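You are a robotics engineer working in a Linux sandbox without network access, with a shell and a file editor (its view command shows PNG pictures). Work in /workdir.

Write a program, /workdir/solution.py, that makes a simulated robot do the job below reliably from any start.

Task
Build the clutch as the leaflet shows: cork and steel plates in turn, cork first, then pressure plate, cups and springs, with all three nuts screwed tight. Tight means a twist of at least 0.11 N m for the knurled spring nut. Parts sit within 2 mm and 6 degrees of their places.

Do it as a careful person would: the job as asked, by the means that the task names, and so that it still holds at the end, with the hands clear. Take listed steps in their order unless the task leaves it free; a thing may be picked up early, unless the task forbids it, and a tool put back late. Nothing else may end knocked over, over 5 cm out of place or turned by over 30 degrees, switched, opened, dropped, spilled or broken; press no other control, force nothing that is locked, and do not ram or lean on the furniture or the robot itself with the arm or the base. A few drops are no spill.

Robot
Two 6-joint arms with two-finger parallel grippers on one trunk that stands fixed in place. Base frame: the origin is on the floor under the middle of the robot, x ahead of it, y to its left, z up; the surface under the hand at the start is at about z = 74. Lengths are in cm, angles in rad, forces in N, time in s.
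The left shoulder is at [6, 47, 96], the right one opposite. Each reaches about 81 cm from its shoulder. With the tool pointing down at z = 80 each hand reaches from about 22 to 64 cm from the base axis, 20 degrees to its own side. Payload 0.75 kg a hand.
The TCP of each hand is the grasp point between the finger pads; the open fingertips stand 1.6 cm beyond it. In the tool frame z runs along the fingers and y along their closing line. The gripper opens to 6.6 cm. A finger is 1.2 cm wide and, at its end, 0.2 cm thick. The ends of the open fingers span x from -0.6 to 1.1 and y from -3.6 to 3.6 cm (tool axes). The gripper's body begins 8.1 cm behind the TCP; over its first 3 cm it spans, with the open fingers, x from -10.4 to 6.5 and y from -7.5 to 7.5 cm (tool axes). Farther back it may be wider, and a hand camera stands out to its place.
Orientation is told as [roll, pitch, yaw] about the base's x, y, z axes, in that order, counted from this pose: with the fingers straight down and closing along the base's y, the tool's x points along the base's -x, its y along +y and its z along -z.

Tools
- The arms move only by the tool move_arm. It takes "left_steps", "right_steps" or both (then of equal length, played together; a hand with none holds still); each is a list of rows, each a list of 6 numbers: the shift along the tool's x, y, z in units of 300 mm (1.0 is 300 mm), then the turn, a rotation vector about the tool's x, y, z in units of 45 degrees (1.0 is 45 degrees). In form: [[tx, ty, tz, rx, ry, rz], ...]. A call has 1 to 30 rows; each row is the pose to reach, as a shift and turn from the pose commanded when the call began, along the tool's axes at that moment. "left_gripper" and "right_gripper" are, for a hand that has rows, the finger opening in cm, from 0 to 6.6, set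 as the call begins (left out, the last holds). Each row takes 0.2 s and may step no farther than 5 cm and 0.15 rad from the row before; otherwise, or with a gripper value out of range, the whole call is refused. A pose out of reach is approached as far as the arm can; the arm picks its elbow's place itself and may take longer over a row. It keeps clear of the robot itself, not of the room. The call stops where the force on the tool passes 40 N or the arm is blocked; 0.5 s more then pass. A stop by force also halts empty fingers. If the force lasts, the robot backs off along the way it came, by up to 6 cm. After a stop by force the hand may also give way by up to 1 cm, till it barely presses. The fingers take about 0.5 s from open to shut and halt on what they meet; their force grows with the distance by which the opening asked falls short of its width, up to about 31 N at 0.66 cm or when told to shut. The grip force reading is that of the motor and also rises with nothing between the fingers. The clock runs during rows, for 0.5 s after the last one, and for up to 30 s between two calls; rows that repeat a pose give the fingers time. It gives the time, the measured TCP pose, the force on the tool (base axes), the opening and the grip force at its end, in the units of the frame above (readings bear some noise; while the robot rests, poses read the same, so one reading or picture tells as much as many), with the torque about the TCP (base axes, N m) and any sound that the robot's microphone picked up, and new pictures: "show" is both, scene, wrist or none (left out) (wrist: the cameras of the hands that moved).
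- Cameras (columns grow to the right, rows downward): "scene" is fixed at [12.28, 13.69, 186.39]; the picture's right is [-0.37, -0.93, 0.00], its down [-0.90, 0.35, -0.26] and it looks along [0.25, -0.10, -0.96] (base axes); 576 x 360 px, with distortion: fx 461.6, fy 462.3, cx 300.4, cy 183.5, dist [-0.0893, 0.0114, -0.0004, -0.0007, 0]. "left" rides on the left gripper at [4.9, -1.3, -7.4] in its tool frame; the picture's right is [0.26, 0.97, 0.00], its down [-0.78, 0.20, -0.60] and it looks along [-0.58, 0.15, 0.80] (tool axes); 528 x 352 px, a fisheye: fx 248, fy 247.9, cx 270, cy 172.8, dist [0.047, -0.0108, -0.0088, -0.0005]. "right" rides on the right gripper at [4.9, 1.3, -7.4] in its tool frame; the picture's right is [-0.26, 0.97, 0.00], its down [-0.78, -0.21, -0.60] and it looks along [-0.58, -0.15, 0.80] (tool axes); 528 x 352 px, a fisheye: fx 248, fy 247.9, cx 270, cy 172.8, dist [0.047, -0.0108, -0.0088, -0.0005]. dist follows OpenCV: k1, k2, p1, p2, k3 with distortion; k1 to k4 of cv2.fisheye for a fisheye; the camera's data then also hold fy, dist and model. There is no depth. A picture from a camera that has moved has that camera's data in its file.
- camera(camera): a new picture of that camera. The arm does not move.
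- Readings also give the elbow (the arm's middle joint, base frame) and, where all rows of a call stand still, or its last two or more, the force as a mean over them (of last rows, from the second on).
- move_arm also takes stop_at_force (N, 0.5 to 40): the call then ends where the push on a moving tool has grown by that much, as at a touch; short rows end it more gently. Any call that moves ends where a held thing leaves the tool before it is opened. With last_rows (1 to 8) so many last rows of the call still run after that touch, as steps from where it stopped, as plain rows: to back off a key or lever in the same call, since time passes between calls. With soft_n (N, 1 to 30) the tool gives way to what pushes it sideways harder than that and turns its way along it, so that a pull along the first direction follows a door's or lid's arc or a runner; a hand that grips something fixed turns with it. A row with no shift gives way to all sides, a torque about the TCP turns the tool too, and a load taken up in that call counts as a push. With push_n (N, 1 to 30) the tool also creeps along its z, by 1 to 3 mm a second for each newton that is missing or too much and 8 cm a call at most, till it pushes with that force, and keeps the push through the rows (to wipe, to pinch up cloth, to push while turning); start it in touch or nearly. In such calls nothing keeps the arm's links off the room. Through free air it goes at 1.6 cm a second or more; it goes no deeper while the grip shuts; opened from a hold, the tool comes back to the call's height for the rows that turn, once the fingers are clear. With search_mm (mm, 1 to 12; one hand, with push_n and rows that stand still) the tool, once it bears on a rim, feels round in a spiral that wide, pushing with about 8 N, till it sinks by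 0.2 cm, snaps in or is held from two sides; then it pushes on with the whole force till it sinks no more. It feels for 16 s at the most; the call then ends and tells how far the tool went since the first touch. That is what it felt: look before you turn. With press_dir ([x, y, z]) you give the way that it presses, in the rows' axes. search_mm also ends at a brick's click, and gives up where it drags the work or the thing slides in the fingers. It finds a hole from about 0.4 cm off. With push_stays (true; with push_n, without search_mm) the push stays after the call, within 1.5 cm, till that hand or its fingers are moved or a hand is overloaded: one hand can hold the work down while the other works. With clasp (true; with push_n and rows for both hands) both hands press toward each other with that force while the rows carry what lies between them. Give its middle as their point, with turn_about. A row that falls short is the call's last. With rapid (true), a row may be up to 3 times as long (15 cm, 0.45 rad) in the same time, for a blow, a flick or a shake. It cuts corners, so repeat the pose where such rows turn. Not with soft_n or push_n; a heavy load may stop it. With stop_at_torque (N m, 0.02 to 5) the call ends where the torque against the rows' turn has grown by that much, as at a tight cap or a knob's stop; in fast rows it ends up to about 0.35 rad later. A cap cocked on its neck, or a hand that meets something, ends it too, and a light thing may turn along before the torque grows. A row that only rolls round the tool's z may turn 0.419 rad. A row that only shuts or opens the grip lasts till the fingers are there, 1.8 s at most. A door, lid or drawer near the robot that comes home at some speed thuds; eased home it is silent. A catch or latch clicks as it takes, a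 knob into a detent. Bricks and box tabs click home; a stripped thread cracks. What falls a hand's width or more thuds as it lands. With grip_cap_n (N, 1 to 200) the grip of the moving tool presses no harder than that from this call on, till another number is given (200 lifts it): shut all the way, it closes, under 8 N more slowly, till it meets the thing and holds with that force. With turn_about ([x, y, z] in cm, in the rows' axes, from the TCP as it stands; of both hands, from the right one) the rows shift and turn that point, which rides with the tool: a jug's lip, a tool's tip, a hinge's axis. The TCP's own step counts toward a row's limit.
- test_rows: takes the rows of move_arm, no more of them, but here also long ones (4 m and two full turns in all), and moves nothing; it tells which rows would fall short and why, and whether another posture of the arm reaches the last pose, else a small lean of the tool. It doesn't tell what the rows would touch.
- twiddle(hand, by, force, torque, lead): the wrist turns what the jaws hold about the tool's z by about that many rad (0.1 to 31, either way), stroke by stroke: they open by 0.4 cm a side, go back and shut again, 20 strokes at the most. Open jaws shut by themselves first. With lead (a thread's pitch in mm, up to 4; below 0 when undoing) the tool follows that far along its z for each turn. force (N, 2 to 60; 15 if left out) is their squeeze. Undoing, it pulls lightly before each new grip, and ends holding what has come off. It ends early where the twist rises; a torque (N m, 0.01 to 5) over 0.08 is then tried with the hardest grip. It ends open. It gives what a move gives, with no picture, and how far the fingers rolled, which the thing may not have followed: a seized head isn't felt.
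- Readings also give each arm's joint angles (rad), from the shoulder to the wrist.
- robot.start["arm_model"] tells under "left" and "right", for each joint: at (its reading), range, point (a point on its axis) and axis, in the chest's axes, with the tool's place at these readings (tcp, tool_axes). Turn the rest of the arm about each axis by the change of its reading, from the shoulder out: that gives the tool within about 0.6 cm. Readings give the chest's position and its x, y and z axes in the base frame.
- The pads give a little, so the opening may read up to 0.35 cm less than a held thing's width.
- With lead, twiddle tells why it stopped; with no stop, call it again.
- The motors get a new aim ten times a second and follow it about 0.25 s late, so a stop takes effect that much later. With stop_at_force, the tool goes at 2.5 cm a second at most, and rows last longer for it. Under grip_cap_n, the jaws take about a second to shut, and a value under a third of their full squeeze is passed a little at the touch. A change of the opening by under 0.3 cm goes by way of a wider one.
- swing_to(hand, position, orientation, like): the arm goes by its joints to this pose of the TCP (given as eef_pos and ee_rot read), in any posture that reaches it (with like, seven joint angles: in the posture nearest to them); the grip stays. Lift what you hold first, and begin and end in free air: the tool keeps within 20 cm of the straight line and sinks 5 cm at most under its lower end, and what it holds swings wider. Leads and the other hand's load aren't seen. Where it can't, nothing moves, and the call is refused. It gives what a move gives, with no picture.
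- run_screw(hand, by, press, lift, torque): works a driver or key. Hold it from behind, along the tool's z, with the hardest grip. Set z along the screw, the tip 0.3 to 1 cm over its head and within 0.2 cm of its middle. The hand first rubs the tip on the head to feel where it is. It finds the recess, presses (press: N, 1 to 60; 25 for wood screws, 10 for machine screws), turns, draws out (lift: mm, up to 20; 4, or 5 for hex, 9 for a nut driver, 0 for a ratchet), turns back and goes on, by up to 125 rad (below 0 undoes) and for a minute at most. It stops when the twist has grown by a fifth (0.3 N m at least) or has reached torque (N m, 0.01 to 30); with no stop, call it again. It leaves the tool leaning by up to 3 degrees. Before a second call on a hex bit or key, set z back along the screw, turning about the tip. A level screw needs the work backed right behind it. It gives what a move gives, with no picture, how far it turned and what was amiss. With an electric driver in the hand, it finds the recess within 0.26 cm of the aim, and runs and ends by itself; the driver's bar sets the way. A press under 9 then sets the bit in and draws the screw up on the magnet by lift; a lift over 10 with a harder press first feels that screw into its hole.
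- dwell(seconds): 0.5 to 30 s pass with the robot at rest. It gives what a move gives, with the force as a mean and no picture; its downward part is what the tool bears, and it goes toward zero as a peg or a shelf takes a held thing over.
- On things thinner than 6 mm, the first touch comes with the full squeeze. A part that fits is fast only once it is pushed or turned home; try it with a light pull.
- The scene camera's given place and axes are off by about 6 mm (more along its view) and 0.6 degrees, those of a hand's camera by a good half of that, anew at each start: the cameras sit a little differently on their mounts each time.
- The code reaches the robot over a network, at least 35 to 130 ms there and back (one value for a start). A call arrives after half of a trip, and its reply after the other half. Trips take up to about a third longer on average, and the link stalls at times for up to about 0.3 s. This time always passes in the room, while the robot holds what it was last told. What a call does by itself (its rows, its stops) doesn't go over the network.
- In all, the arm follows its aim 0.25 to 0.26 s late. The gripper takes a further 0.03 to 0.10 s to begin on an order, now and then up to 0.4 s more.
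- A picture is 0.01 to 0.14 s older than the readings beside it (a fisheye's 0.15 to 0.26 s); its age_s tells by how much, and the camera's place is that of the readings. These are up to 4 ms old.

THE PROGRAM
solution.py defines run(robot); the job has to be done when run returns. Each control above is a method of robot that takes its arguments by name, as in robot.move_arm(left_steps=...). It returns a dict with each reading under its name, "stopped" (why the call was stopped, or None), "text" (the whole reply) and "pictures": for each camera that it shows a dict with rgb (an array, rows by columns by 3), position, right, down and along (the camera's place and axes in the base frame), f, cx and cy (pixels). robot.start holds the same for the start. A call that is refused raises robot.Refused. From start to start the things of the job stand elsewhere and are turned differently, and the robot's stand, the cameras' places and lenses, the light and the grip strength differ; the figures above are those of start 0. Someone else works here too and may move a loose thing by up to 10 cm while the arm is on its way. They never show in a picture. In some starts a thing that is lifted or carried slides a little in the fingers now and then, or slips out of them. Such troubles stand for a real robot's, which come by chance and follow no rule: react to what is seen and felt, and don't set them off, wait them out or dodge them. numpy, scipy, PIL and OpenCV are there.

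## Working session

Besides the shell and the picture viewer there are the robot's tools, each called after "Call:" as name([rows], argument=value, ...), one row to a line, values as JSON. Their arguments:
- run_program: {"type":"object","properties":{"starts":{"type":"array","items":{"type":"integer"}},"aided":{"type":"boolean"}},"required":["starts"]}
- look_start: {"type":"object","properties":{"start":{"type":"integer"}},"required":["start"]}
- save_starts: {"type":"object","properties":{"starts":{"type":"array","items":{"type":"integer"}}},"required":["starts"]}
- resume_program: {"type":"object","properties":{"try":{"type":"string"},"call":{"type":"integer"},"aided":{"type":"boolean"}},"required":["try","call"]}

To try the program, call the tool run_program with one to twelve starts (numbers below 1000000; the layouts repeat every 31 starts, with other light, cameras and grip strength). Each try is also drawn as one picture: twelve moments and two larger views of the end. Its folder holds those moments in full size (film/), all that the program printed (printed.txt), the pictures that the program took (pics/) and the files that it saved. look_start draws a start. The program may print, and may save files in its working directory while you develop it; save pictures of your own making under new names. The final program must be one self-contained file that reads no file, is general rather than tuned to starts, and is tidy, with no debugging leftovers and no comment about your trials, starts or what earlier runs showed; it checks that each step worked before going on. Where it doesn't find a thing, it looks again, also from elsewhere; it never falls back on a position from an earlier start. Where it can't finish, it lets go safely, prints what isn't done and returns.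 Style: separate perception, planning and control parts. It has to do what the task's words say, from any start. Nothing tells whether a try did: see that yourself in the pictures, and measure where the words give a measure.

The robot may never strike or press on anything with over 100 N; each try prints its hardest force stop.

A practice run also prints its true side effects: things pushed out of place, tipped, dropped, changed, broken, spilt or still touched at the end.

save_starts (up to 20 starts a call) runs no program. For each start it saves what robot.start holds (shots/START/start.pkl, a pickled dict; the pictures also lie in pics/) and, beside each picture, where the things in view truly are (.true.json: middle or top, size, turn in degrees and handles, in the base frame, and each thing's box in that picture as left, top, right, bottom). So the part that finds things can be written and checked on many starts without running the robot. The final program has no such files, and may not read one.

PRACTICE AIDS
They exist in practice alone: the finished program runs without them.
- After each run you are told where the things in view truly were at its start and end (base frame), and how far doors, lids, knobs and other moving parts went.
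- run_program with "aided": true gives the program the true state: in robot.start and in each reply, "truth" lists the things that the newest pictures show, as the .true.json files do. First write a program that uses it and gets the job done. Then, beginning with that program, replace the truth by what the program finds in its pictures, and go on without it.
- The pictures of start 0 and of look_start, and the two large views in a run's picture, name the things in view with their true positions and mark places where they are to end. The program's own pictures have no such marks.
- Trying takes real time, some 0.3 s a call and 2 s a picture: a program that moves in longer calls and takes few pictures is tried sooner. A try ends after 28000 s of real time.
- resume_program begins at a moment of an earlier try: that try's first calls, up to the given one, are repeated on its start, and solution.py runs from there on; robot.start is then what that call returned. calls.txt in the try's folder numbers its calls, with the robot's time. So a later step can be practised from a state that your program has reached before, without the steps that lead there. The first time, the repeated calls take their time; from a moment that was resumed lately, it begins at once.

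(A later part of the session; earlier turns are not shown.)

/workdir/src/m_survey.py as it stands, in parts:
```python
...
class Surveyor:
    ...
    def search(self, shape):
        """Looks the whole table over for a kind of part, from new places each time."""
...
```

```bash
cd /workdir; cat > dev/s1.py <<'EOF'
import re,sys,glob
for d in sorted(glob.glob('/workdir/runs/%s*/notes.txt'%sys.argv[1])):
    out=[];cur=None
    for l in open(d):
        m=re.match(r'\[(\d+)\] (.*)',l)
        if not m: continue
        n,t=m.groups()
        if t.startswith('SEAT'): out.append('\n   %s:'%t.split()[1][:3] if 0 else ' | '+(t.split()[1][:2] if 'cup' not in t else 'cu'))
        elif t.startswith('MOVE'):
            x=re.search(r'([\d.inf]+) (left|right|None) (-?\d+|None) (True|False)',t);out.append(' %s%s%s'%(x[2][0],x[3],'' if x[4]=='True' else '>'))
        elif t.startswith('LAID'):
            x=re.search(r'hang (-?[\d.]+)',t);h=float(x[1]);y=re.search(r'lean [\d.]+ ([\d.]+) (\d+) ',t[t.index('want'):]);me=float(y[1])*int(y[2])/(int(y[2])+25)
            if h>.35 or me<.25: out.append(' h%.1f(%.2f)'%(h,me))
        elif t.startswith('eased'): out.append(' E')
        elif t.startswith('felt in'): out.append(' f')
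        elif t.startswith('SETBACK'): out.append(' !%s'%n)
    print(d.split('/')[-2],''.join(out))
EOF
python3 dev/s1.py 024
```

```text
024_start62  | co l0 | st r8> l0 h2.0(0.66) h2.0(0.71) E h1.6(0.69) h1.6(0.68) E h1.7(0.49) h1.8(0.64) E | co l0 | st r0> l0 | co l0 | st r0> l0 | co l0 | pr r42 | cu l12 | cu l0 | cu l12 | sp l12 | sp l0 h0.9(0.37) h0.6(0.25) | sp l12 | nu l12 f | nu r30> !531 r62 !536 l-90> l-62 !561 l-62 f | nu NNone
024_start65  | co l15 f | st r30 | co l15 | st r30 h1.0(0.55) h1.0(0.55) E | co l15 f | st r30 | co l15 f f f f !242 l-15 f f f | pr r30 !286 r30 h0.4(0.41) | cu l22 | cu l12 | cu l30 | sp l22 h0.0(0.22) | sp l12 | sp l22 h0.1(0.22) | nu l30 f | nu l12 f | nu r90> r62 !768 l30 f f f f f !827 l22 f f f f f !878 l36 f !912 !924 !935 !947 !958 !969 !980 !991 !1003 !1015 !1026
024_start66  | co l0 | st l0 h1.7(0.52) h1.7(0.54) E h0.6(0.45) h0.5(0.45) E | co l0 | st r8> l0 h0.5(0.39) | co l0 | st r0> l0 !196 l0 | co l0 | pr r15> !241 r15> l0 !271 l0 h0.4(0.57) | cu l0 | cu l12 | cu l22 | sp l0 h0.6(0.26) | sp l12 | sp l12 h-0.1(0.24) | nu l0 f | nu l0 f | nu l12 f
024_start69  | co l0 | st r30> l22 | co l0 | st r0> l22 | co l0 | st r22> l22 | co l8 | pr r15> l30 | cu l0 | cu l22 | cu NNone l42 | sp l0 h0.5(0.31) | sp l36 | sp NNone
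024_start71  | co l0 f f f | st l0 | co l0 | st r0> l0 | co l0 | st r0> l0 | co l0 | pr r15> l0 h0.4(0.52) | cu l0 | cu l0 | cu l0 | sp l0 h0.6(0.32) | sp l22 | sp l62 h0.7(0.28) | nu l0 f | nu l0 f | nu l-90> l-62 f
024_start78  | co l0 | st r22> l8 | co l0 | st r0> l0 | co l0 | st r0> l0 | co l0 | pr r0> l15 h0.4(0.49) h0.4(0.58) E | cu l0 f | cu l0 | cu l0 f | sp l12 h0.6(0.28) | sp l0 h0.5(0.27) | sp NNone l36 | nu l0 f | nu l0 f | nu l12 f
024_start79  | co l30 | st r30 h1.6(0.51) h1.6(0.48) E h1.6(0.60) h1.6(0.53) E h1.9(0.34) h0.5(0.41) E | co l30 | st r30 | co l30 !174 !180 l30 f h2.5(0.50) h1.6(0.31) E | st r-15> r30 h1.9(0.54) h1.9(0.59) E h1.6(0.17) h0.6(0.22) h1.7(0.70) E h0.4(0.20) h0.2(0.24) h1.6(0.23) h0.5(0.23)
024_start83  | co l0 | st l0 | co l0 | st r8> l0 | co l0 | st r22> l0 | co l0 | pr r30> !227 r15> l15 | cu l0 | cu l0 | cu l0 | sp l0 h0.5(0.34) | sp l12 h0.1(0.23) | sp l-22 h1.6(0.36) h0.4(0.26) | nu l0 f | nu l0 f | nu NNone
024_start86  | co l0 | st l0 | co l0 | st r0> l0 h1.0(0.66) h1.2(0.65) E h0.5(0.52) | co l0 | st r0> l0 | co l0 f | pr l0 h0.4(0.54) | cu l0 | cu l0 | cu l0 | sp l0 | sp l0 h0.5(0.32) | sp r30> l0 h0.6(0.30) | nu r0> l0 f | nu r30> l0 f | nu l54 !683 l0 f
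024_start89  | co l15 f h2.8(0.51) h2.8(0.59) E | st r30 !72 r30 !83 r30 | co l15 | st r30 | co l-15 | st r0> l30 | co l15 | pr r30 | cu l30 | cu l12 | cu l48 !279 l-48 h0.4(0.52) | sp l22 h0.1(0.21) | sp l22 | sp l22 | nu l30 f | nu l22 f | nu r36 f
024_start92  | co l0 | st r22> l8 h1.5(0.60) h1.7(0.58) E | co l0 | st r0> l0 h0.8(0.43) | co l0 | st r0> l8 | co l0 | pr r15> l15 | cu l0 | cu l0 f | cu l48 !294 l0 | sp l22 | sp l36 !334 l-36 h0.8(0.35) h1.8(0.24) E | sp l-62 !370 l-62 !375 l62 f h3.8(0.20) h0.5(0.34) | nu l0 f | nu l0 f | nu r0> l0 !701 l-90> l62 !737 l0 f
```

```bash
cd /workdir; for s in 62 65 66 79 86 92; do echo == $s; grep -B9 "LAID steel plate hang [12]\." runs/024_start$s/notes.txt | grep -v "TEXT\|seat fits\|  basket" | head -9 | cut -c1-200; done
```

```text
== 62
[96] lined [ 0.01 -0.04  0.05 -0.  ]
[97]     edge -0.71 [-0.01 -0.12  0.1  -0.  ]
[98]     edge -0.14 [-0.02 -0.12 -0.14 -0.  ]
[99]     edge -0.14 [-0.03 -0.12 -0.12 -0.01]
[99] lowered [-0.03 -0.12 -0.12 -0.01]
[101]     edge -0.05 [-0.3   0.07 -0.05 -0.  ]
[101] hooked [-0.03 -0.07 -0.05 -0.  ] [-0.88  0.47  0.  ]
[103] LAID steel plate hang 1.97 [-0.17 -0.22  6.14] yaw 27.1 lean 7.2 want [0.  0.  4.7] yaw 30.0 lean 0.0 0.74 198 ('TRUE', [50.3, 8.7, 80.0], -31.0, 7) ('TRUE', [50.5, 8.6, 78.3], -88.0, 0)
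[104] LAID steel plate hang 1.99 [-0.17 -0.27  6.14] yaw 26.7 lean 7.4 want [0.  0.  4.7] yaw 30.0 lean 0.0 0.79 232 ('TRUE', [50.3, 8.7, 80.0], -31.0, 7) ('TRUE', [50.5, 8.6, 78.3], -88.0, 0)
== 65
[141]     edge -0.67 [0.03 0.22 0.12 0.  ]
[141] lowered [ 0.03  0.22 -0.11  0.  ]
[143]     edge 0.02 [-0.16  0.1  -0.   -0.  ]
[143] hooked [ 0.11 -0.04 -0.   -0.  ] [-0.88  0.48  0.  ]
[145] LAID steel plate hang 0.98 [-0.01 -0.01  5.69] yaw 29.8 lean 6.6 want [0.  0.  5.2] yaw 30.0 lean 0.0 0.61 234 ('TRUE', [52.0, 3.0, 79.7], -29.0, 8) ('TRUE', [52.0, 3.0, 78.3], -89.0, 0)
[146] LAID steel plate hang 1.00 [ 0.   -0.01  5.69] yaw 29.9 lean 6.8 want [0.  0.  5.2] yaw 30.0 lean 0.0 0.61 236 ('TRUE', [52.0, 3.0, 79.7], -29.0, 8) ('TRUE', [52.0, 3.0, 78.3], -89.0, 0)
== 66
[81]   in basket [-0.04  0.03  7.5 ] yaw 149.9 lean 0.3
[81] lined [ 0.02  0.05 -0.02  0.  ]
[82]     edge -0.71 [ 0.03 -0.01  0.1   0.  ]
[83]     edge -0.13 [ 0.03 -0.01 -0.1   0.  ]
[83] lowered [ 0.03 -0.01 -0.1   0.  ]
[85]     edge 0.01 [ 0.15 -0.2   0.02  0.  ]
[85] hooked [0.05 0.08 0.02 0.  ] [ 0.32 -0.95  0.  ]
[87] LAID steel plate hang 1.71 [0.01 0.02 5.61] yaw 29.4 lean 10.8 want [0.  0.  4.7] yaw 30.0 lean 0.0 0.59 177 ('TRUE', [47.0, 24.1, 79.4], 107.0, 10) ('TRUE', [47.0, 24.1, 78.3], 108.0, 0)
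[88] LAID steel plate hang 1.71 [0.01 0.02 5.51] yaw 28.5 lean 12.2 want [0.  0.  4.7] yaw 30.0 lean 0.0 0.59 258 ('TRUE', [47.0, 24.1, 79.4], 107.0, 10) ('TRUE', [47.0, 24.1, 78.3], 108.0, 0)
== 79
[87]     edge 0.00 [-0.09 -0.09 -0.21  0.  ]
[88]     edge 0.00 [-0.12 -0.02  0.01  0.  ]
[88] lined [-0.12 -0.02 -0.28  0.  ]
[89]     edge -0.83 [-0.01  0.    0.28 -0.  ]
[89] lowered [-0.01  0.    0.   -0.  ]
[91]     edge 0.07 [-0.1   0.12 -0.07  0.  ]
[91] hooked [ 0.14 -0.05 -0.07  0.  ] [-0.83  0.56  0.  ]
[93] LAID steel plate hang 1.65 [ 0.01 -0.14  5.54] yaw 30.3 lean 11.0 want [0.  0.  4.7] yaw 30.0 lean 0.0 0.57 220 ('TRUE', [55.4, -0.5, 79.5], -33.0, 11) ('TRUE', [55.4, -0.6, 78.3], -94.0, 0)
[94] LAID steel plate hang 1.65 [ 0.03 -0.16  5.56] yaw 30.1 lean 10.6 want [0.  0.  4.7] yaw 30.0 lean 0.0 0.53 223 ('TRUE', [55.4, -0.5, 79.5], -33.0, 11) ('TRUE', [55.4, -0.6, 78.3], -94.0, 0)
== 86
[145]   in basket [-0.06 -0.13  7.22] yaw -30.1 lean 0.7
[146]     edge 0.00 [ 0.08 -0.05  0.06  0.  ]
[146] lined [ 0.08 -0.05  0.31  0.  ]
[147]     edge -0.47 [ 0.06 -0.12  0.13 -0.  ]
[147] lowered [ 0.06 -0.12 -0.03 -0.  ]
[149]     edge -0.00 [-0.08 -0.31  0.   -0.  ]
[149] hooked [-0.1  -0.01  0.   -0.  ] [ 0.04 -1.    0.  ]
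[151] LAID steel plate hang 1.01 [-0.02  0.    5.67] yaw 29.9 lean 7.2 want [0.  0.  5.2] yaw 30.0 lean 0.0 0.76 174 ('TRUE', [50.6, 18.0, 79.7], 90.0, 8) ('TRUE', [50.6, 17.9, 78.3], -90.0, 0)
[152] LAID steel plate hang 1.19 [-0.05 -0.01  5.77] yaw 29.7 lean 8.4 want [0.  0.  5.2] yaw 30.0 lean 0.0 0.71 268 ('TRUE', [50.6, 18.0, 79.7], 90.0, 8) ('TRUE', [50.6, 17.9, 78.3], -90.0, 0)
== 92
[91]     edge 0.00 [ 0.02  0.04 -0.05  0.  ]
[91] lined [0.02 0.04 0.08 0.  ]
[92]     edge -0.56 [-0.15  0.16  0.    0.  ]
[93]     edge -0.19 [-0.04  0.06  0.02  0.  ]
[93] lowered [-0.04  0.06  0.02  0.  ]
[95]     edge 0.06 [-0.24 -0.18  0.03 -0.01]
[95] hooked [ 0.01 -0.03  0.03 -0.01] [-0.86 -0.52  0.  ]
[97] LAID steel plate hang 1.52 [-0.01  0.02  5.68] yaw 30.3 lean 7.2 want [0.  0.  4.7] yaw 30.0 lean 0.0 0.68 178 ('TRUE', [50.4, 13.2, 79.5], 33.0, 11) ('TRUE', [50.4, 13.2, 78.3], -88.0, 0)
[98] LAID steel plate hang 1.67 [-0.    0.    5.54] yaw 29.6 lean 11.2 want [0.  0.  4.7] yaw 30.0 lean 0.0 0.64 233 ('TRUE', [50.4, 13.2, 79.5], 33.0, 11) ('TRUE', [50.4, 13.2, 78.3], -88.0, 0)
```

```bash
cd /workdir; wc -l src/*.py; cat build.sh; ls dev exp
```

```text
   207 src/a_geometry.py
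   478 src/b_shapes.py
   416 src/c_vision.py
   143 src/d_calibration.py
   213 src/e_scene.py
   103 src/h_space.py
   376 src/i_plan.py
   227 src/k_arm.py
   183 src/l_work.py
   131 src/m_survey.py
   147 src/n_fit.py
   122 src/o_nut.py
   157 src/p_job.py
  2903 total
#!/bin/bash
# build.sh            -> final solution.py ;  build.sh exp.py -> solution.py with harness + experiment
cd /workdir
if [ -z "$1" ]; then cat src/*.py > solution.py; else (echo "import os;os.environ['OPENBLAS_NUM_THREADS']='1'"; cat src/*.py dev/harness.py "$@") > solution.py; fi
python3 -m py_compile solution.py && wc -l solution.py
dev:
__pycache__
base.py
ed.py
f1.py
g1.py
g2.py
g3.py
g4.py
g5.py
g6.py
g7.py
h1.py
h2.py
harness.py
k1.py
k2.py
k3.py
k4.py
kin.pkl
kin.py
lag.py
lib.py
mont.py
n1.py
n2.py
p1.py
p2.py
p3.py
p4.py
rp.py
s1.py
t1.py
t10.py
t11.py
t12.py
t13.py
t2.py
t3.py
t4.py
t5.py
t6.py
t7.py
t8.py
t9.py
tr.py
u1.py
u2.py
u3.py
u4.py
w1.py
w2.py
w3.py
w4.py
w5.py
w6.py
w7.py
w8.py

exp:
e1.py
e2.py
e3.py
e4.py
e5.py
e6.py
e7.py
e8.py
f1.py
f2.py
modes.py
```

```bash
cd /workdir; cat src/k_arm.py src/l_work.py
```

```text
# --------------------------------------------------------------------------
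# Control: one arm
# --------------------------------------------------------------------------

class Arm:
    """Moves one hand to true poses.

    A joint follows its aim only once that lies beyond the joint's friction (PLAY) and its
    sag, so the aims are led by that much; `slack` is where each aim lies within the play.
    """

    PLAY = np.array([2.5, 5.0, 5.0, 1.5, 1.5, 4.0]) * 1e-3
    LOADED_PLAY = np.array([0.0, 0.011, 0.0, 0.0, 0.0, 0.0])
    LIGHT = np.array([0, 0, 0, 1, 1, 1])
    SAG = np.array([-0.022, -0.02, 0.0])
    ROW_SHIFT, ROW_TURN, MOST_ROWS = 4.0, 0.13, 30
    HAUL_LEAD = 0.003

    def __init__(self, robot, hand, calibration):
        self.robot, self.hand, self.calibration = robot, hand, calibration
        self.linkage = calibration.linkage[hand]
        self.slack, self.lag = np.zeros(6), np.zeros(6)
        self.read(robot.start)

    def read(self, reply):
        self.joints = self.linkage.joints(read_tool(reply, self.hand))
        self.gap = reply[self.hand + "_finger_gap"]
        self.torque = np.array(reply[self.hand + "_wrist_torque"])
        self.reply = reply

    def tool(self):
        return self.calibration.tool(self.hand, self.joints)

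    def joints_for(self, tool):
        return self.calibration.joints(self.hand, tool, 0.15)

    def holds(self):
        """Whether something keeps the shut fingers apart."""
        return self.gap > 0.5

    def play(self, joints):
        return self.PLAY + self.LOADED_PLAY * self.linkage.levers(joints)[0]

    def aim(self, joints, slack):
        aim = joints + slack
        aim[Calibration.SAGGING] += self.SAG * self.linkage.levers(joints)
        return aim

    def aims(self, path):
        """The poses to command for passing through joint readings, and the readings and slack at the end."""
        slack, before = self.slack * self.LIGHT, self.joints
        poses = [self.linkage.forward(self.aim(self.joints, self.slack))]
        for joints in path:
            moving = np.abs(joints - before) > 4e-4
            slack = np.where(moving, self.play(joints) * np.sign(joints - before), slack)
            before = np.where(moving, joints, before)
            last, following = poses[-1], self.linkage.forward(self.aim(before, slack))
            step = step_between(last, following)
            count = 1 + int(max(np.linalg.norm(step[:3]) / 4.9, np.linalg.norm(step[3:]) / 0.147))
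            poses += [blend(last, following, (k + 1) / count) for k in range(count)]
        return poses, before, slack

    def send(self, steps, gap=None, **options):
        """Plays steps from the commanded pose, in cm and rad along the tool's axes."""
        rows = [list(np.r_[step[:3] / 30, step[3:] / (np.pi / 4)]) for step in np.array(steps, float)]
        if gap is not None:
            options[self.hand + "_gripper"] = float(np.clip(gap, 0, 6.6))
        try:
            self.read(self.robot.move_arm(**{self.hand + "_steps": rows}, **options))
        except self.robot.Refused as refusal:
            raise Setback("a move was refused: %s" % refusal) from refusal

    def follow(self, path, gap=None, rest=0, **options):
        """Passes through joint readings, one a row, and stays at the last for `rest` more rows."""
        poses, joints, slack = self.aims(path)
        if len(poses) - 1 + rest > self.MOST_ROWS:
            part = min(len(path) * 2 // 3, self.MOST_ROWS - 4)
            self.follow(path[:part], gap, **{**options, "show": "none"})
            return self.follow(path[part:], None, rest, **options)
        before, play = self.joints, self.play(joints)
        self.send([step_between(poses[0], aim) for aim in poses[1:] + poses[-1:] * rest], gap, **options)
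        self.lag = slack + joints - self.joints
        driven = (np.abs(slack) > 0.9 * play) & (np.abs(self.joints - before) > 1.5e-3)
        self.slack = np.clip(self.lag, -play, play)
        self.slack += 0.6 * driven * (slack - self.slack)
        self.heed_stop()

    def heed_block(self):
        """Notes that the last move fell short because the hand met something."""
        self.slack = self.lag

    def heed_stop(self):
        """A stop puts the aims where the joints are; any but the asked one on torque is a setback."""
        if self.reply["stopped"]:
            self.slack = self.joints - self.aim(self.joints, 0)
            if "left the tool" in self.reply["stopped"]:
                raise Slip("a part slipped out of the fingers")
            if "torque grew" not in self.reply["stopped"]:
                raise Setback(self.reply["stopped"])

    def roll(self, angle, pivot, stride=0.4, **options):
        """Turns the wrist alone, about a line along the fingers; this shakes the other joints to their aims."""
        count = 1 + int(abs(angle) / stride)
        self.send([np.r_[0, 0, 0, 0, 0, angle * (k + 1) / count] for k in range(count)],
                  turn_about=[float(pivot[0]), float(pivot[1]), 0.0], **options)
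        self.slack = self.slack * np.exp(-(angle / 3) ** 2)
        self.slack[5] = np.sign(angle) * self.PLAY[5]
        self.heed_stop()

    def swivel(self, angle, pivot, press=0.0, **options):
        """Turns the hand slowly clockwise about the vertical through a riding point, aiming lower by `press`."""
        shares, tool = np.linspace(0, 1, 2 + int(abs(angle) / 0.07))[1:], raised(self.tool(), -press)
        self.follow([self.joints_for(swivelled(tool, pivot, share * angle)) for share in shares], **options)

    def stir(self, tool, point, shifts, radii):
        """Circles a riding point about its place by the wrist, while the arm takes that place through shifts."""
        start, path = raised(self.tool(), self.miss(tool, point)[2]), []
        for k, (shift, radius) in enumerate(zip(shifts, radii)):
            path.append(self.nudged(self.joints_for(shifted(start, shift)), shifted(tool, shift + radius * heading(k)), point))
        self.follow(path)
        self.heed_block()

    def rows_for(self, start, end, stride):
        step = step_between(start, end)
        return 1 + int(max(np.linalg.norm(step[:3]) / stride, np.linalg.norm(step[3:]) / self.ROW_TURN))

    def glide(self, tool, stride=2.0, **options):
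        """Goes straight to a pose."""
        start = self.tool()
        count = self.rows_for(start, tool, stride)
        self.follow([self.joints_for(blend(start, tool, (k + 1) / count)) for k in range(count)], **options)

    def travel(self, waypoints, **options):
        """Goes through joint readings, easing in and out."""
        corners = np.array([self.joints] + list(waypoints))
        fine = np.concatenate([np.linspace(a, b, 20, endpoint=False) for a, b in zip(corners, corners[1:])]
                              + [corners[-1:]])
        tools = [self.linkage.forward(joints) for joints in fine]
        steps = np.array([step_between(a, b) for a, b in zip(tools, tools[1:])])
        costs = np.maximum(np.linalg.norm(steps[:, :3], axis=1) / self.ROW_SHIFT,
                           np.linalg.norm(steps[:, 3:], axis=1) / self.ROW_TURN) + 1e-9
        progress = np.r_[0, np.cumsum(costs)]
        count = int(progress[-1] + 3)
        pace = np.minimum(np.minimum(np.arange(count), np.arange(count)[::-1]) * 0.35 + 0.3, 1.0)
        marks = np.cumsum(pace) / pace.sum() * progress[-1]
        self.follow(np.array([np.interp(marks, progress, column) for column in fine.T]).T, **options)

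    def miss(self, tool, point):
        """How far a point that rides with the tool is from where a pose would put it, and the turn about the vertical."""
        return self.miss_at(self.joints, tool, point)

    def miss_at(self, joints, tool, point):
        now = self.calibration.tool(self.hand, joints)
        return np.r_[apply(tool, point) - apply(now, point), turn_vector(tool[:3, :3] @ now[:3, :3].T)[2]]

    def nudged(self, joints, tool, point):
        """Joint readings with the wrist so changed that a riding point is over its place."""
        joints = joints.copy()
        for _ in range(2):
            axes, pivots = (rows[3:] for rows in self.linkage.axes(joints + self.calibration.offsets(self.hand, joints)))
            answer = np.c_[np.cross(axes, apply(tool, point) - pivots)[:, :2], axes[:, 2]].T
            joints[3:] += np.linalg.solve(answer, self.miss_at(joints, tool, point)[[0, 1, 3]])
        return joints

    def edge(self, tool, point, stride=1.0, **options):
        """Brings a riding point to its place: the height by the arm, the rest by the wrist, which has little play."""
        rise = self.miss(tool, point)[2]
        joints = self.nudged(self.joints_for(raised(self.tool(), rise)) if abs(rise) > 0.12 else self.joints, tool, point)
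        count = 1 + int(max(abs(rise) / stride, np.abs(joints - self.joints).max() / self.ROW_TURN))
        self.follow(np.linspace(self.joints, joints, count + 1)[1:], **options)
        note('    edge %.2f' % rise, self.miss(tool, point))

    def descend(self, tool, point):
        """Lowers a riding point to its place in ever shorter steps; tells whether nothing stopped it short."""
        shortfall, surplus = 0.0, np.zeros(6)
        for _ in range(5):
            left = -self.miss(tool, point)[2]
            if left < 0.13 or shortfall > 0.7:
                break
            aim = raised(tool, min(0.25 * left, 0.35) * (left > 0.2))
            self.edge(aim, point, 0.4)
            shortfall += max(-self.miss(aim, point)[2], 0)
            surplus += self.lag - self.slack
        if shortfall > 0.7:
            self.slack = self.slack + surplus
        return self.miss(tool, point)[2] > -0.3

    def haul(self, shift):
        """Draws the basket along by aiming ever farther beyond it, most of all with the soft first joint; then eases off."""
        start, way, length, aimed = self.tool(), unit(shift), np.linalg.norm(shift), 0.0
        lead = np.r_[self.HAUL_LEAD * np.cross(start[:3, 3] - self.linkage.shoulder, way)[2], np.zeros(5)]
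        for _ in range(8):
            done = (self.tool() - start)[:3, 3] @ way
            note('haul %.2f of %.2f' % (done, aimed), (self.tool() - start)[:3, 3], lead[0], self.reply[self.hand + '_contact_force'], self.gap)
            if done > length - 0.3 or aimed > done + 3:
                break
            marks = np.linspace(aimed, aimed + min(length - done, 1.5), 7)[1:]
            self.follow([self.joints_for(shifted(start, mark * way)) + min(mark, 1) * lead for mark in marks], rest=1)
            self.heed_block()
            aimed = marks[-1]
        self.glide(shifted(self.tool(), -0.1 * way), rest=2)

    def alight(self, tool, point, within):
        """Comes down to a pose in free air, from above again if it sank too far."""
        for _ in range(3):
            self.descend(tool, point)
            self.settle(tool, point, 0.1, 2)
            if self.miss(tool, point)[2] < within:
                return
            self.edge(raised(tool, 0.1), point, 0.4)

    def settle(self, tool, point, within=0.07, tries=4):
        """Corrects the hand till the readings put a riding point over its place."""
        for _ in range(tries):
            miss = self.miss(tool, point)
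            if np.hypot(miss[0], miss[1]) < within and abs(miss[3]) < 0.012:
                return
            self.edge(raised(tool, -miss[2]), point)

    def grip(self, gap, **options):
        self.follow([self.joints], gap, rest=2, **options)

    def shot(self):
        """The picture of the last reply."""
        return Shot(self.hand, self.joints, self.gap, self.reply["pictures"][self.hand])


# --------------------------------------------------------------------------
# Control: looking, picking up and putting down
# --------------------------------------------------------------------------

SEE = {"rest": 2, "show": "wrist"}


class Load:
    """A part in a hand, its pose in the tool's frame, and the pose from which it was taken."""

    def __init__(self, part, hold, held, origin):
        self.part, self.hold, self.held, self.origin = part, hold, held, origin
        self.shape = part.shape

    def points(self):
        return apply(self.held, self.shape.extent())

    def foot(self):
        """The middle of the part's underside, in the tool's frame."""
        return apply(self.held, self.shape.bottom * UP)

    def true_hold(self):
        return self.hold._replace(tool=inverse(self.held))


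class Worker:
    """Handles the loose parts, with one arm at a time."""

    def __init__(self, robot):
        self.scene = Scene(robot.start)
        self.space = Space(self.scene)
        self.planner = Planner(self.scene, self.space)
        self.arms = {hand: Arm(robot, hand, self.scene.calibration) for hand in SIDES}
        self.arm, self.load = self.arms["left"], None
        self.parked = set()

    def park(self, hand):
        if hand not in self.parked:
            self.arm = self.arms[hand]
            self.go(pose(DOWNWARD, (32, 50 * SIDES[hand], 100)))
            self.parked.add(hand)

    def use(self, hand):
        """Makes a hand the working one, with the other out of its way."""
        for other in set(SIDES) - {hand}:
            self.park(other)
        self.arm = self.arms[hand]
        self.parked.discard(hand)

    def go(self, tool, **options):
        arm = self.arm
        points = [HAND_BODY, finger_points(max(arm.gap, options.get("gap") or 0))[::3]]
        points += [self.load.points()] if self.load else []
        arm.travel(self.space.route(arm.hand, arm.joints, arm.joints_for(tool), np.concatenate(points)), **options)

    def rise(self, height=Planner.HOVER):
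        self.arm.glide(raised(self.arm.tool(), height), 1.5, **SEE)

    def picture(self):
        return self.scene.calibration.picture(self.arm.shot())

    def look(self, target, distance, spin=0.0, slant=0.0, hands=SIDES):
        """Takes a picture of a point with the hand that sees it best; gives None if none does."""
        views = []
        for hand in hands:
            cost, tool = self.space.view(hand, np.asarray(target, float), distance, spin, slant)
            views.append((cost + 0.25 * (hand != self.arm.hand), hand, tool))
        _, hand, tool = min(views, key=first)
        if tool is None:
            return None
        self.use(hand)
        self.go(tool, gap=6.6, **SEE)
        return self.picture()

    def sight(self, part, reach):
        """Finds a loose part anew in the newest picture, and gives the change of its pose."""
        place = self.scene.refit(self.picture(), part, reach)
        if place is None:
            self.scene.lose(part)
            raise Setback("the %s is not where it was" % part.shape.name)
        change, part.pose = place @ inverse(part.pose), place
        return change

    def pick(self, part, move):
        self.use(move.hand)
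        arm, hold = self.arm, move.hold
        tool = self.planner.attempt = move.grasp @ hold.tool
        self.go(raised(tool, Planner.HOVER), gap=max(hold.width + ROOM, 4.0), **SEE)
        tool = self.sight(part, 1.2) @ tool
        arm.glide(raised(tool, 2.0), 1.0, **SEE)
        tool = self.sight(part, 0.4) @ tool
        arm.edge(raised(tool, 1.1), hold.pinch, gap=hold.width + ROOM + 0.3)
        arm.settle(tool, hold.pinch, 0.2)
        if self.space.clearance(apply(tool, [TIP]), [part]) > 0.1:
            arm.alight(tool, hold.pinch, 0.17 if isinstance(part.shape, Plate) else 0.3)
        else:
            arm.alight(raised(tool, 0.6), hold.pinch, 0.2)
            arm.descend(tool, hold.pinch)
        arm.grip(0)
        note('gap', arm.gap, 'of', hold.width, arm.miss(tool, hold.pinch))
        if abs(arm.gap - hold.width + 0.12) > 0.35:
            arm.grip(max(arm.gap, hold.width) + ROOM)
            self.scene.lose(part)
            raise Setback("the fingers missed the %s" % part.shape.name)
        held = inverse(arm.tool()) @ tool @ inverse(hold.tool)
        held[1, 3] -= apply(held, apply(hold.tool, hold.pinch))[1]
        self.load = Load(part, hold, held, tool @ inverse(hold.tool))
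        self.scene.parts.remove(part)
        self.rise()
        self.check_load(firm=False)

    def check_load(self, firm=True):
        """Finds how the part lies in the fingers now, and gives the picture."""
        load, tool, picture = self.load, self.arm.tool(), self.picture()
        if not self.arm.holds():
            raise Setback("the %s slipped out" % load.shape.name)
        fit = self.scene.refit_held(picture, tool, load.shape, load.held, firm)
        note('held', in_tool(load.held, inverse(tool) @ fit.pose), '%.2f %d gap %.2f' % (fit.support, fit.count, self.arm.gap), tell(fit.pose), true_near(load.shape, fit.pose))
        load.held, load.part.pose = inverse(tool) @ fit.pose, fit.pose
        return picture

    def let_go(self):
        self.arm.grip(max(self.arm.gap, self.load.hold.width) + 0.5)
        self.load = None

    def put_down(self, place):
        """Sets the held part down; `place` is its pose there."""
        arm, load = self.arm, self.load
        self.go(raised(place, Planner.HOVER) @ inverse(load.held), **SEE)
        self.check_load()
        arm.glide(raised(place, 1.2) @ inverse(load.held), 1.2)
        tool = raised(place, 0.05) @ inverse(load.held)
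        arm.descend(tool, load.foot())
        note('put miss', arm.miss(tool, load.foot()))
        load.part.pose = shifted(place, -arm.miss(tool, load.foot())[:3] * (1, 1, 0))
        self.scene.parts.append(load.part)
        self.let_go()
        self.rise()
        self.sight(load.part, 0.8)

    def drag_basket(self, drag):
        """Draws the basket a little way over the table, by one of its studs."""
        self.use(drag.hand)
        arm, basket = self.arm, self.scene.basket
        held = inverse(drag.tool) @ basket.pose
        self.go(raised(drag.tool, Planner.HOVER), gap=1.6, **SEE)
        self.sight_basket()
        tool = basket.pose @ inverse(held)
        arm.glide(raised(tool, 2.8), 1.0)
        arm.settle(tool, TIP, 0.15)
        arm.descend(tool, TIP)
        self.scene.basket_lost = True
        try:
            arm.grip(0)
            arm.haul(drag.shift)
        finally:
            shift = -arm.miss(tool, TIP)[:3] * (1, 1, 0)
            basket.pose, self.scene.basket_dragged = shifted(basket.pose, shift), self.scene.basket_dragged + shift
            arm.grip(1.6)
        self.rise()

    def sight_basket(self):
        """Finds the basket anew in the newest picture."""
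        if not self.scene.refit_basket(self.picture()):
            self.scene.basket_lost = True
            raise Setback("the basket is not where it was")

    def withdraw(self):
        """Takes the hand up and away from a step that failed; what it still holds is set down."""
        arm, load = self.arm, self.load
        clear = min(arm.tool()[2, 3] + Planner.HOVER, TABLE + 18)
        for _ in range(2):
            if arm.tool()[2, 3] < clear - 1.5:
                with suppress(Slip):
                    self.rise(clear - arm.tool()[2, 3])
        if load and not arm.holds():
            self.scene.leads.append(Thing(load.shape, arm.tool() @ load.held))
            self.load = None
        if self.load:
            place = self.planner.resting_place(arm.hand, load.true_hold(), load.part)
            self.put_down(load.origin if place is None else place)
```

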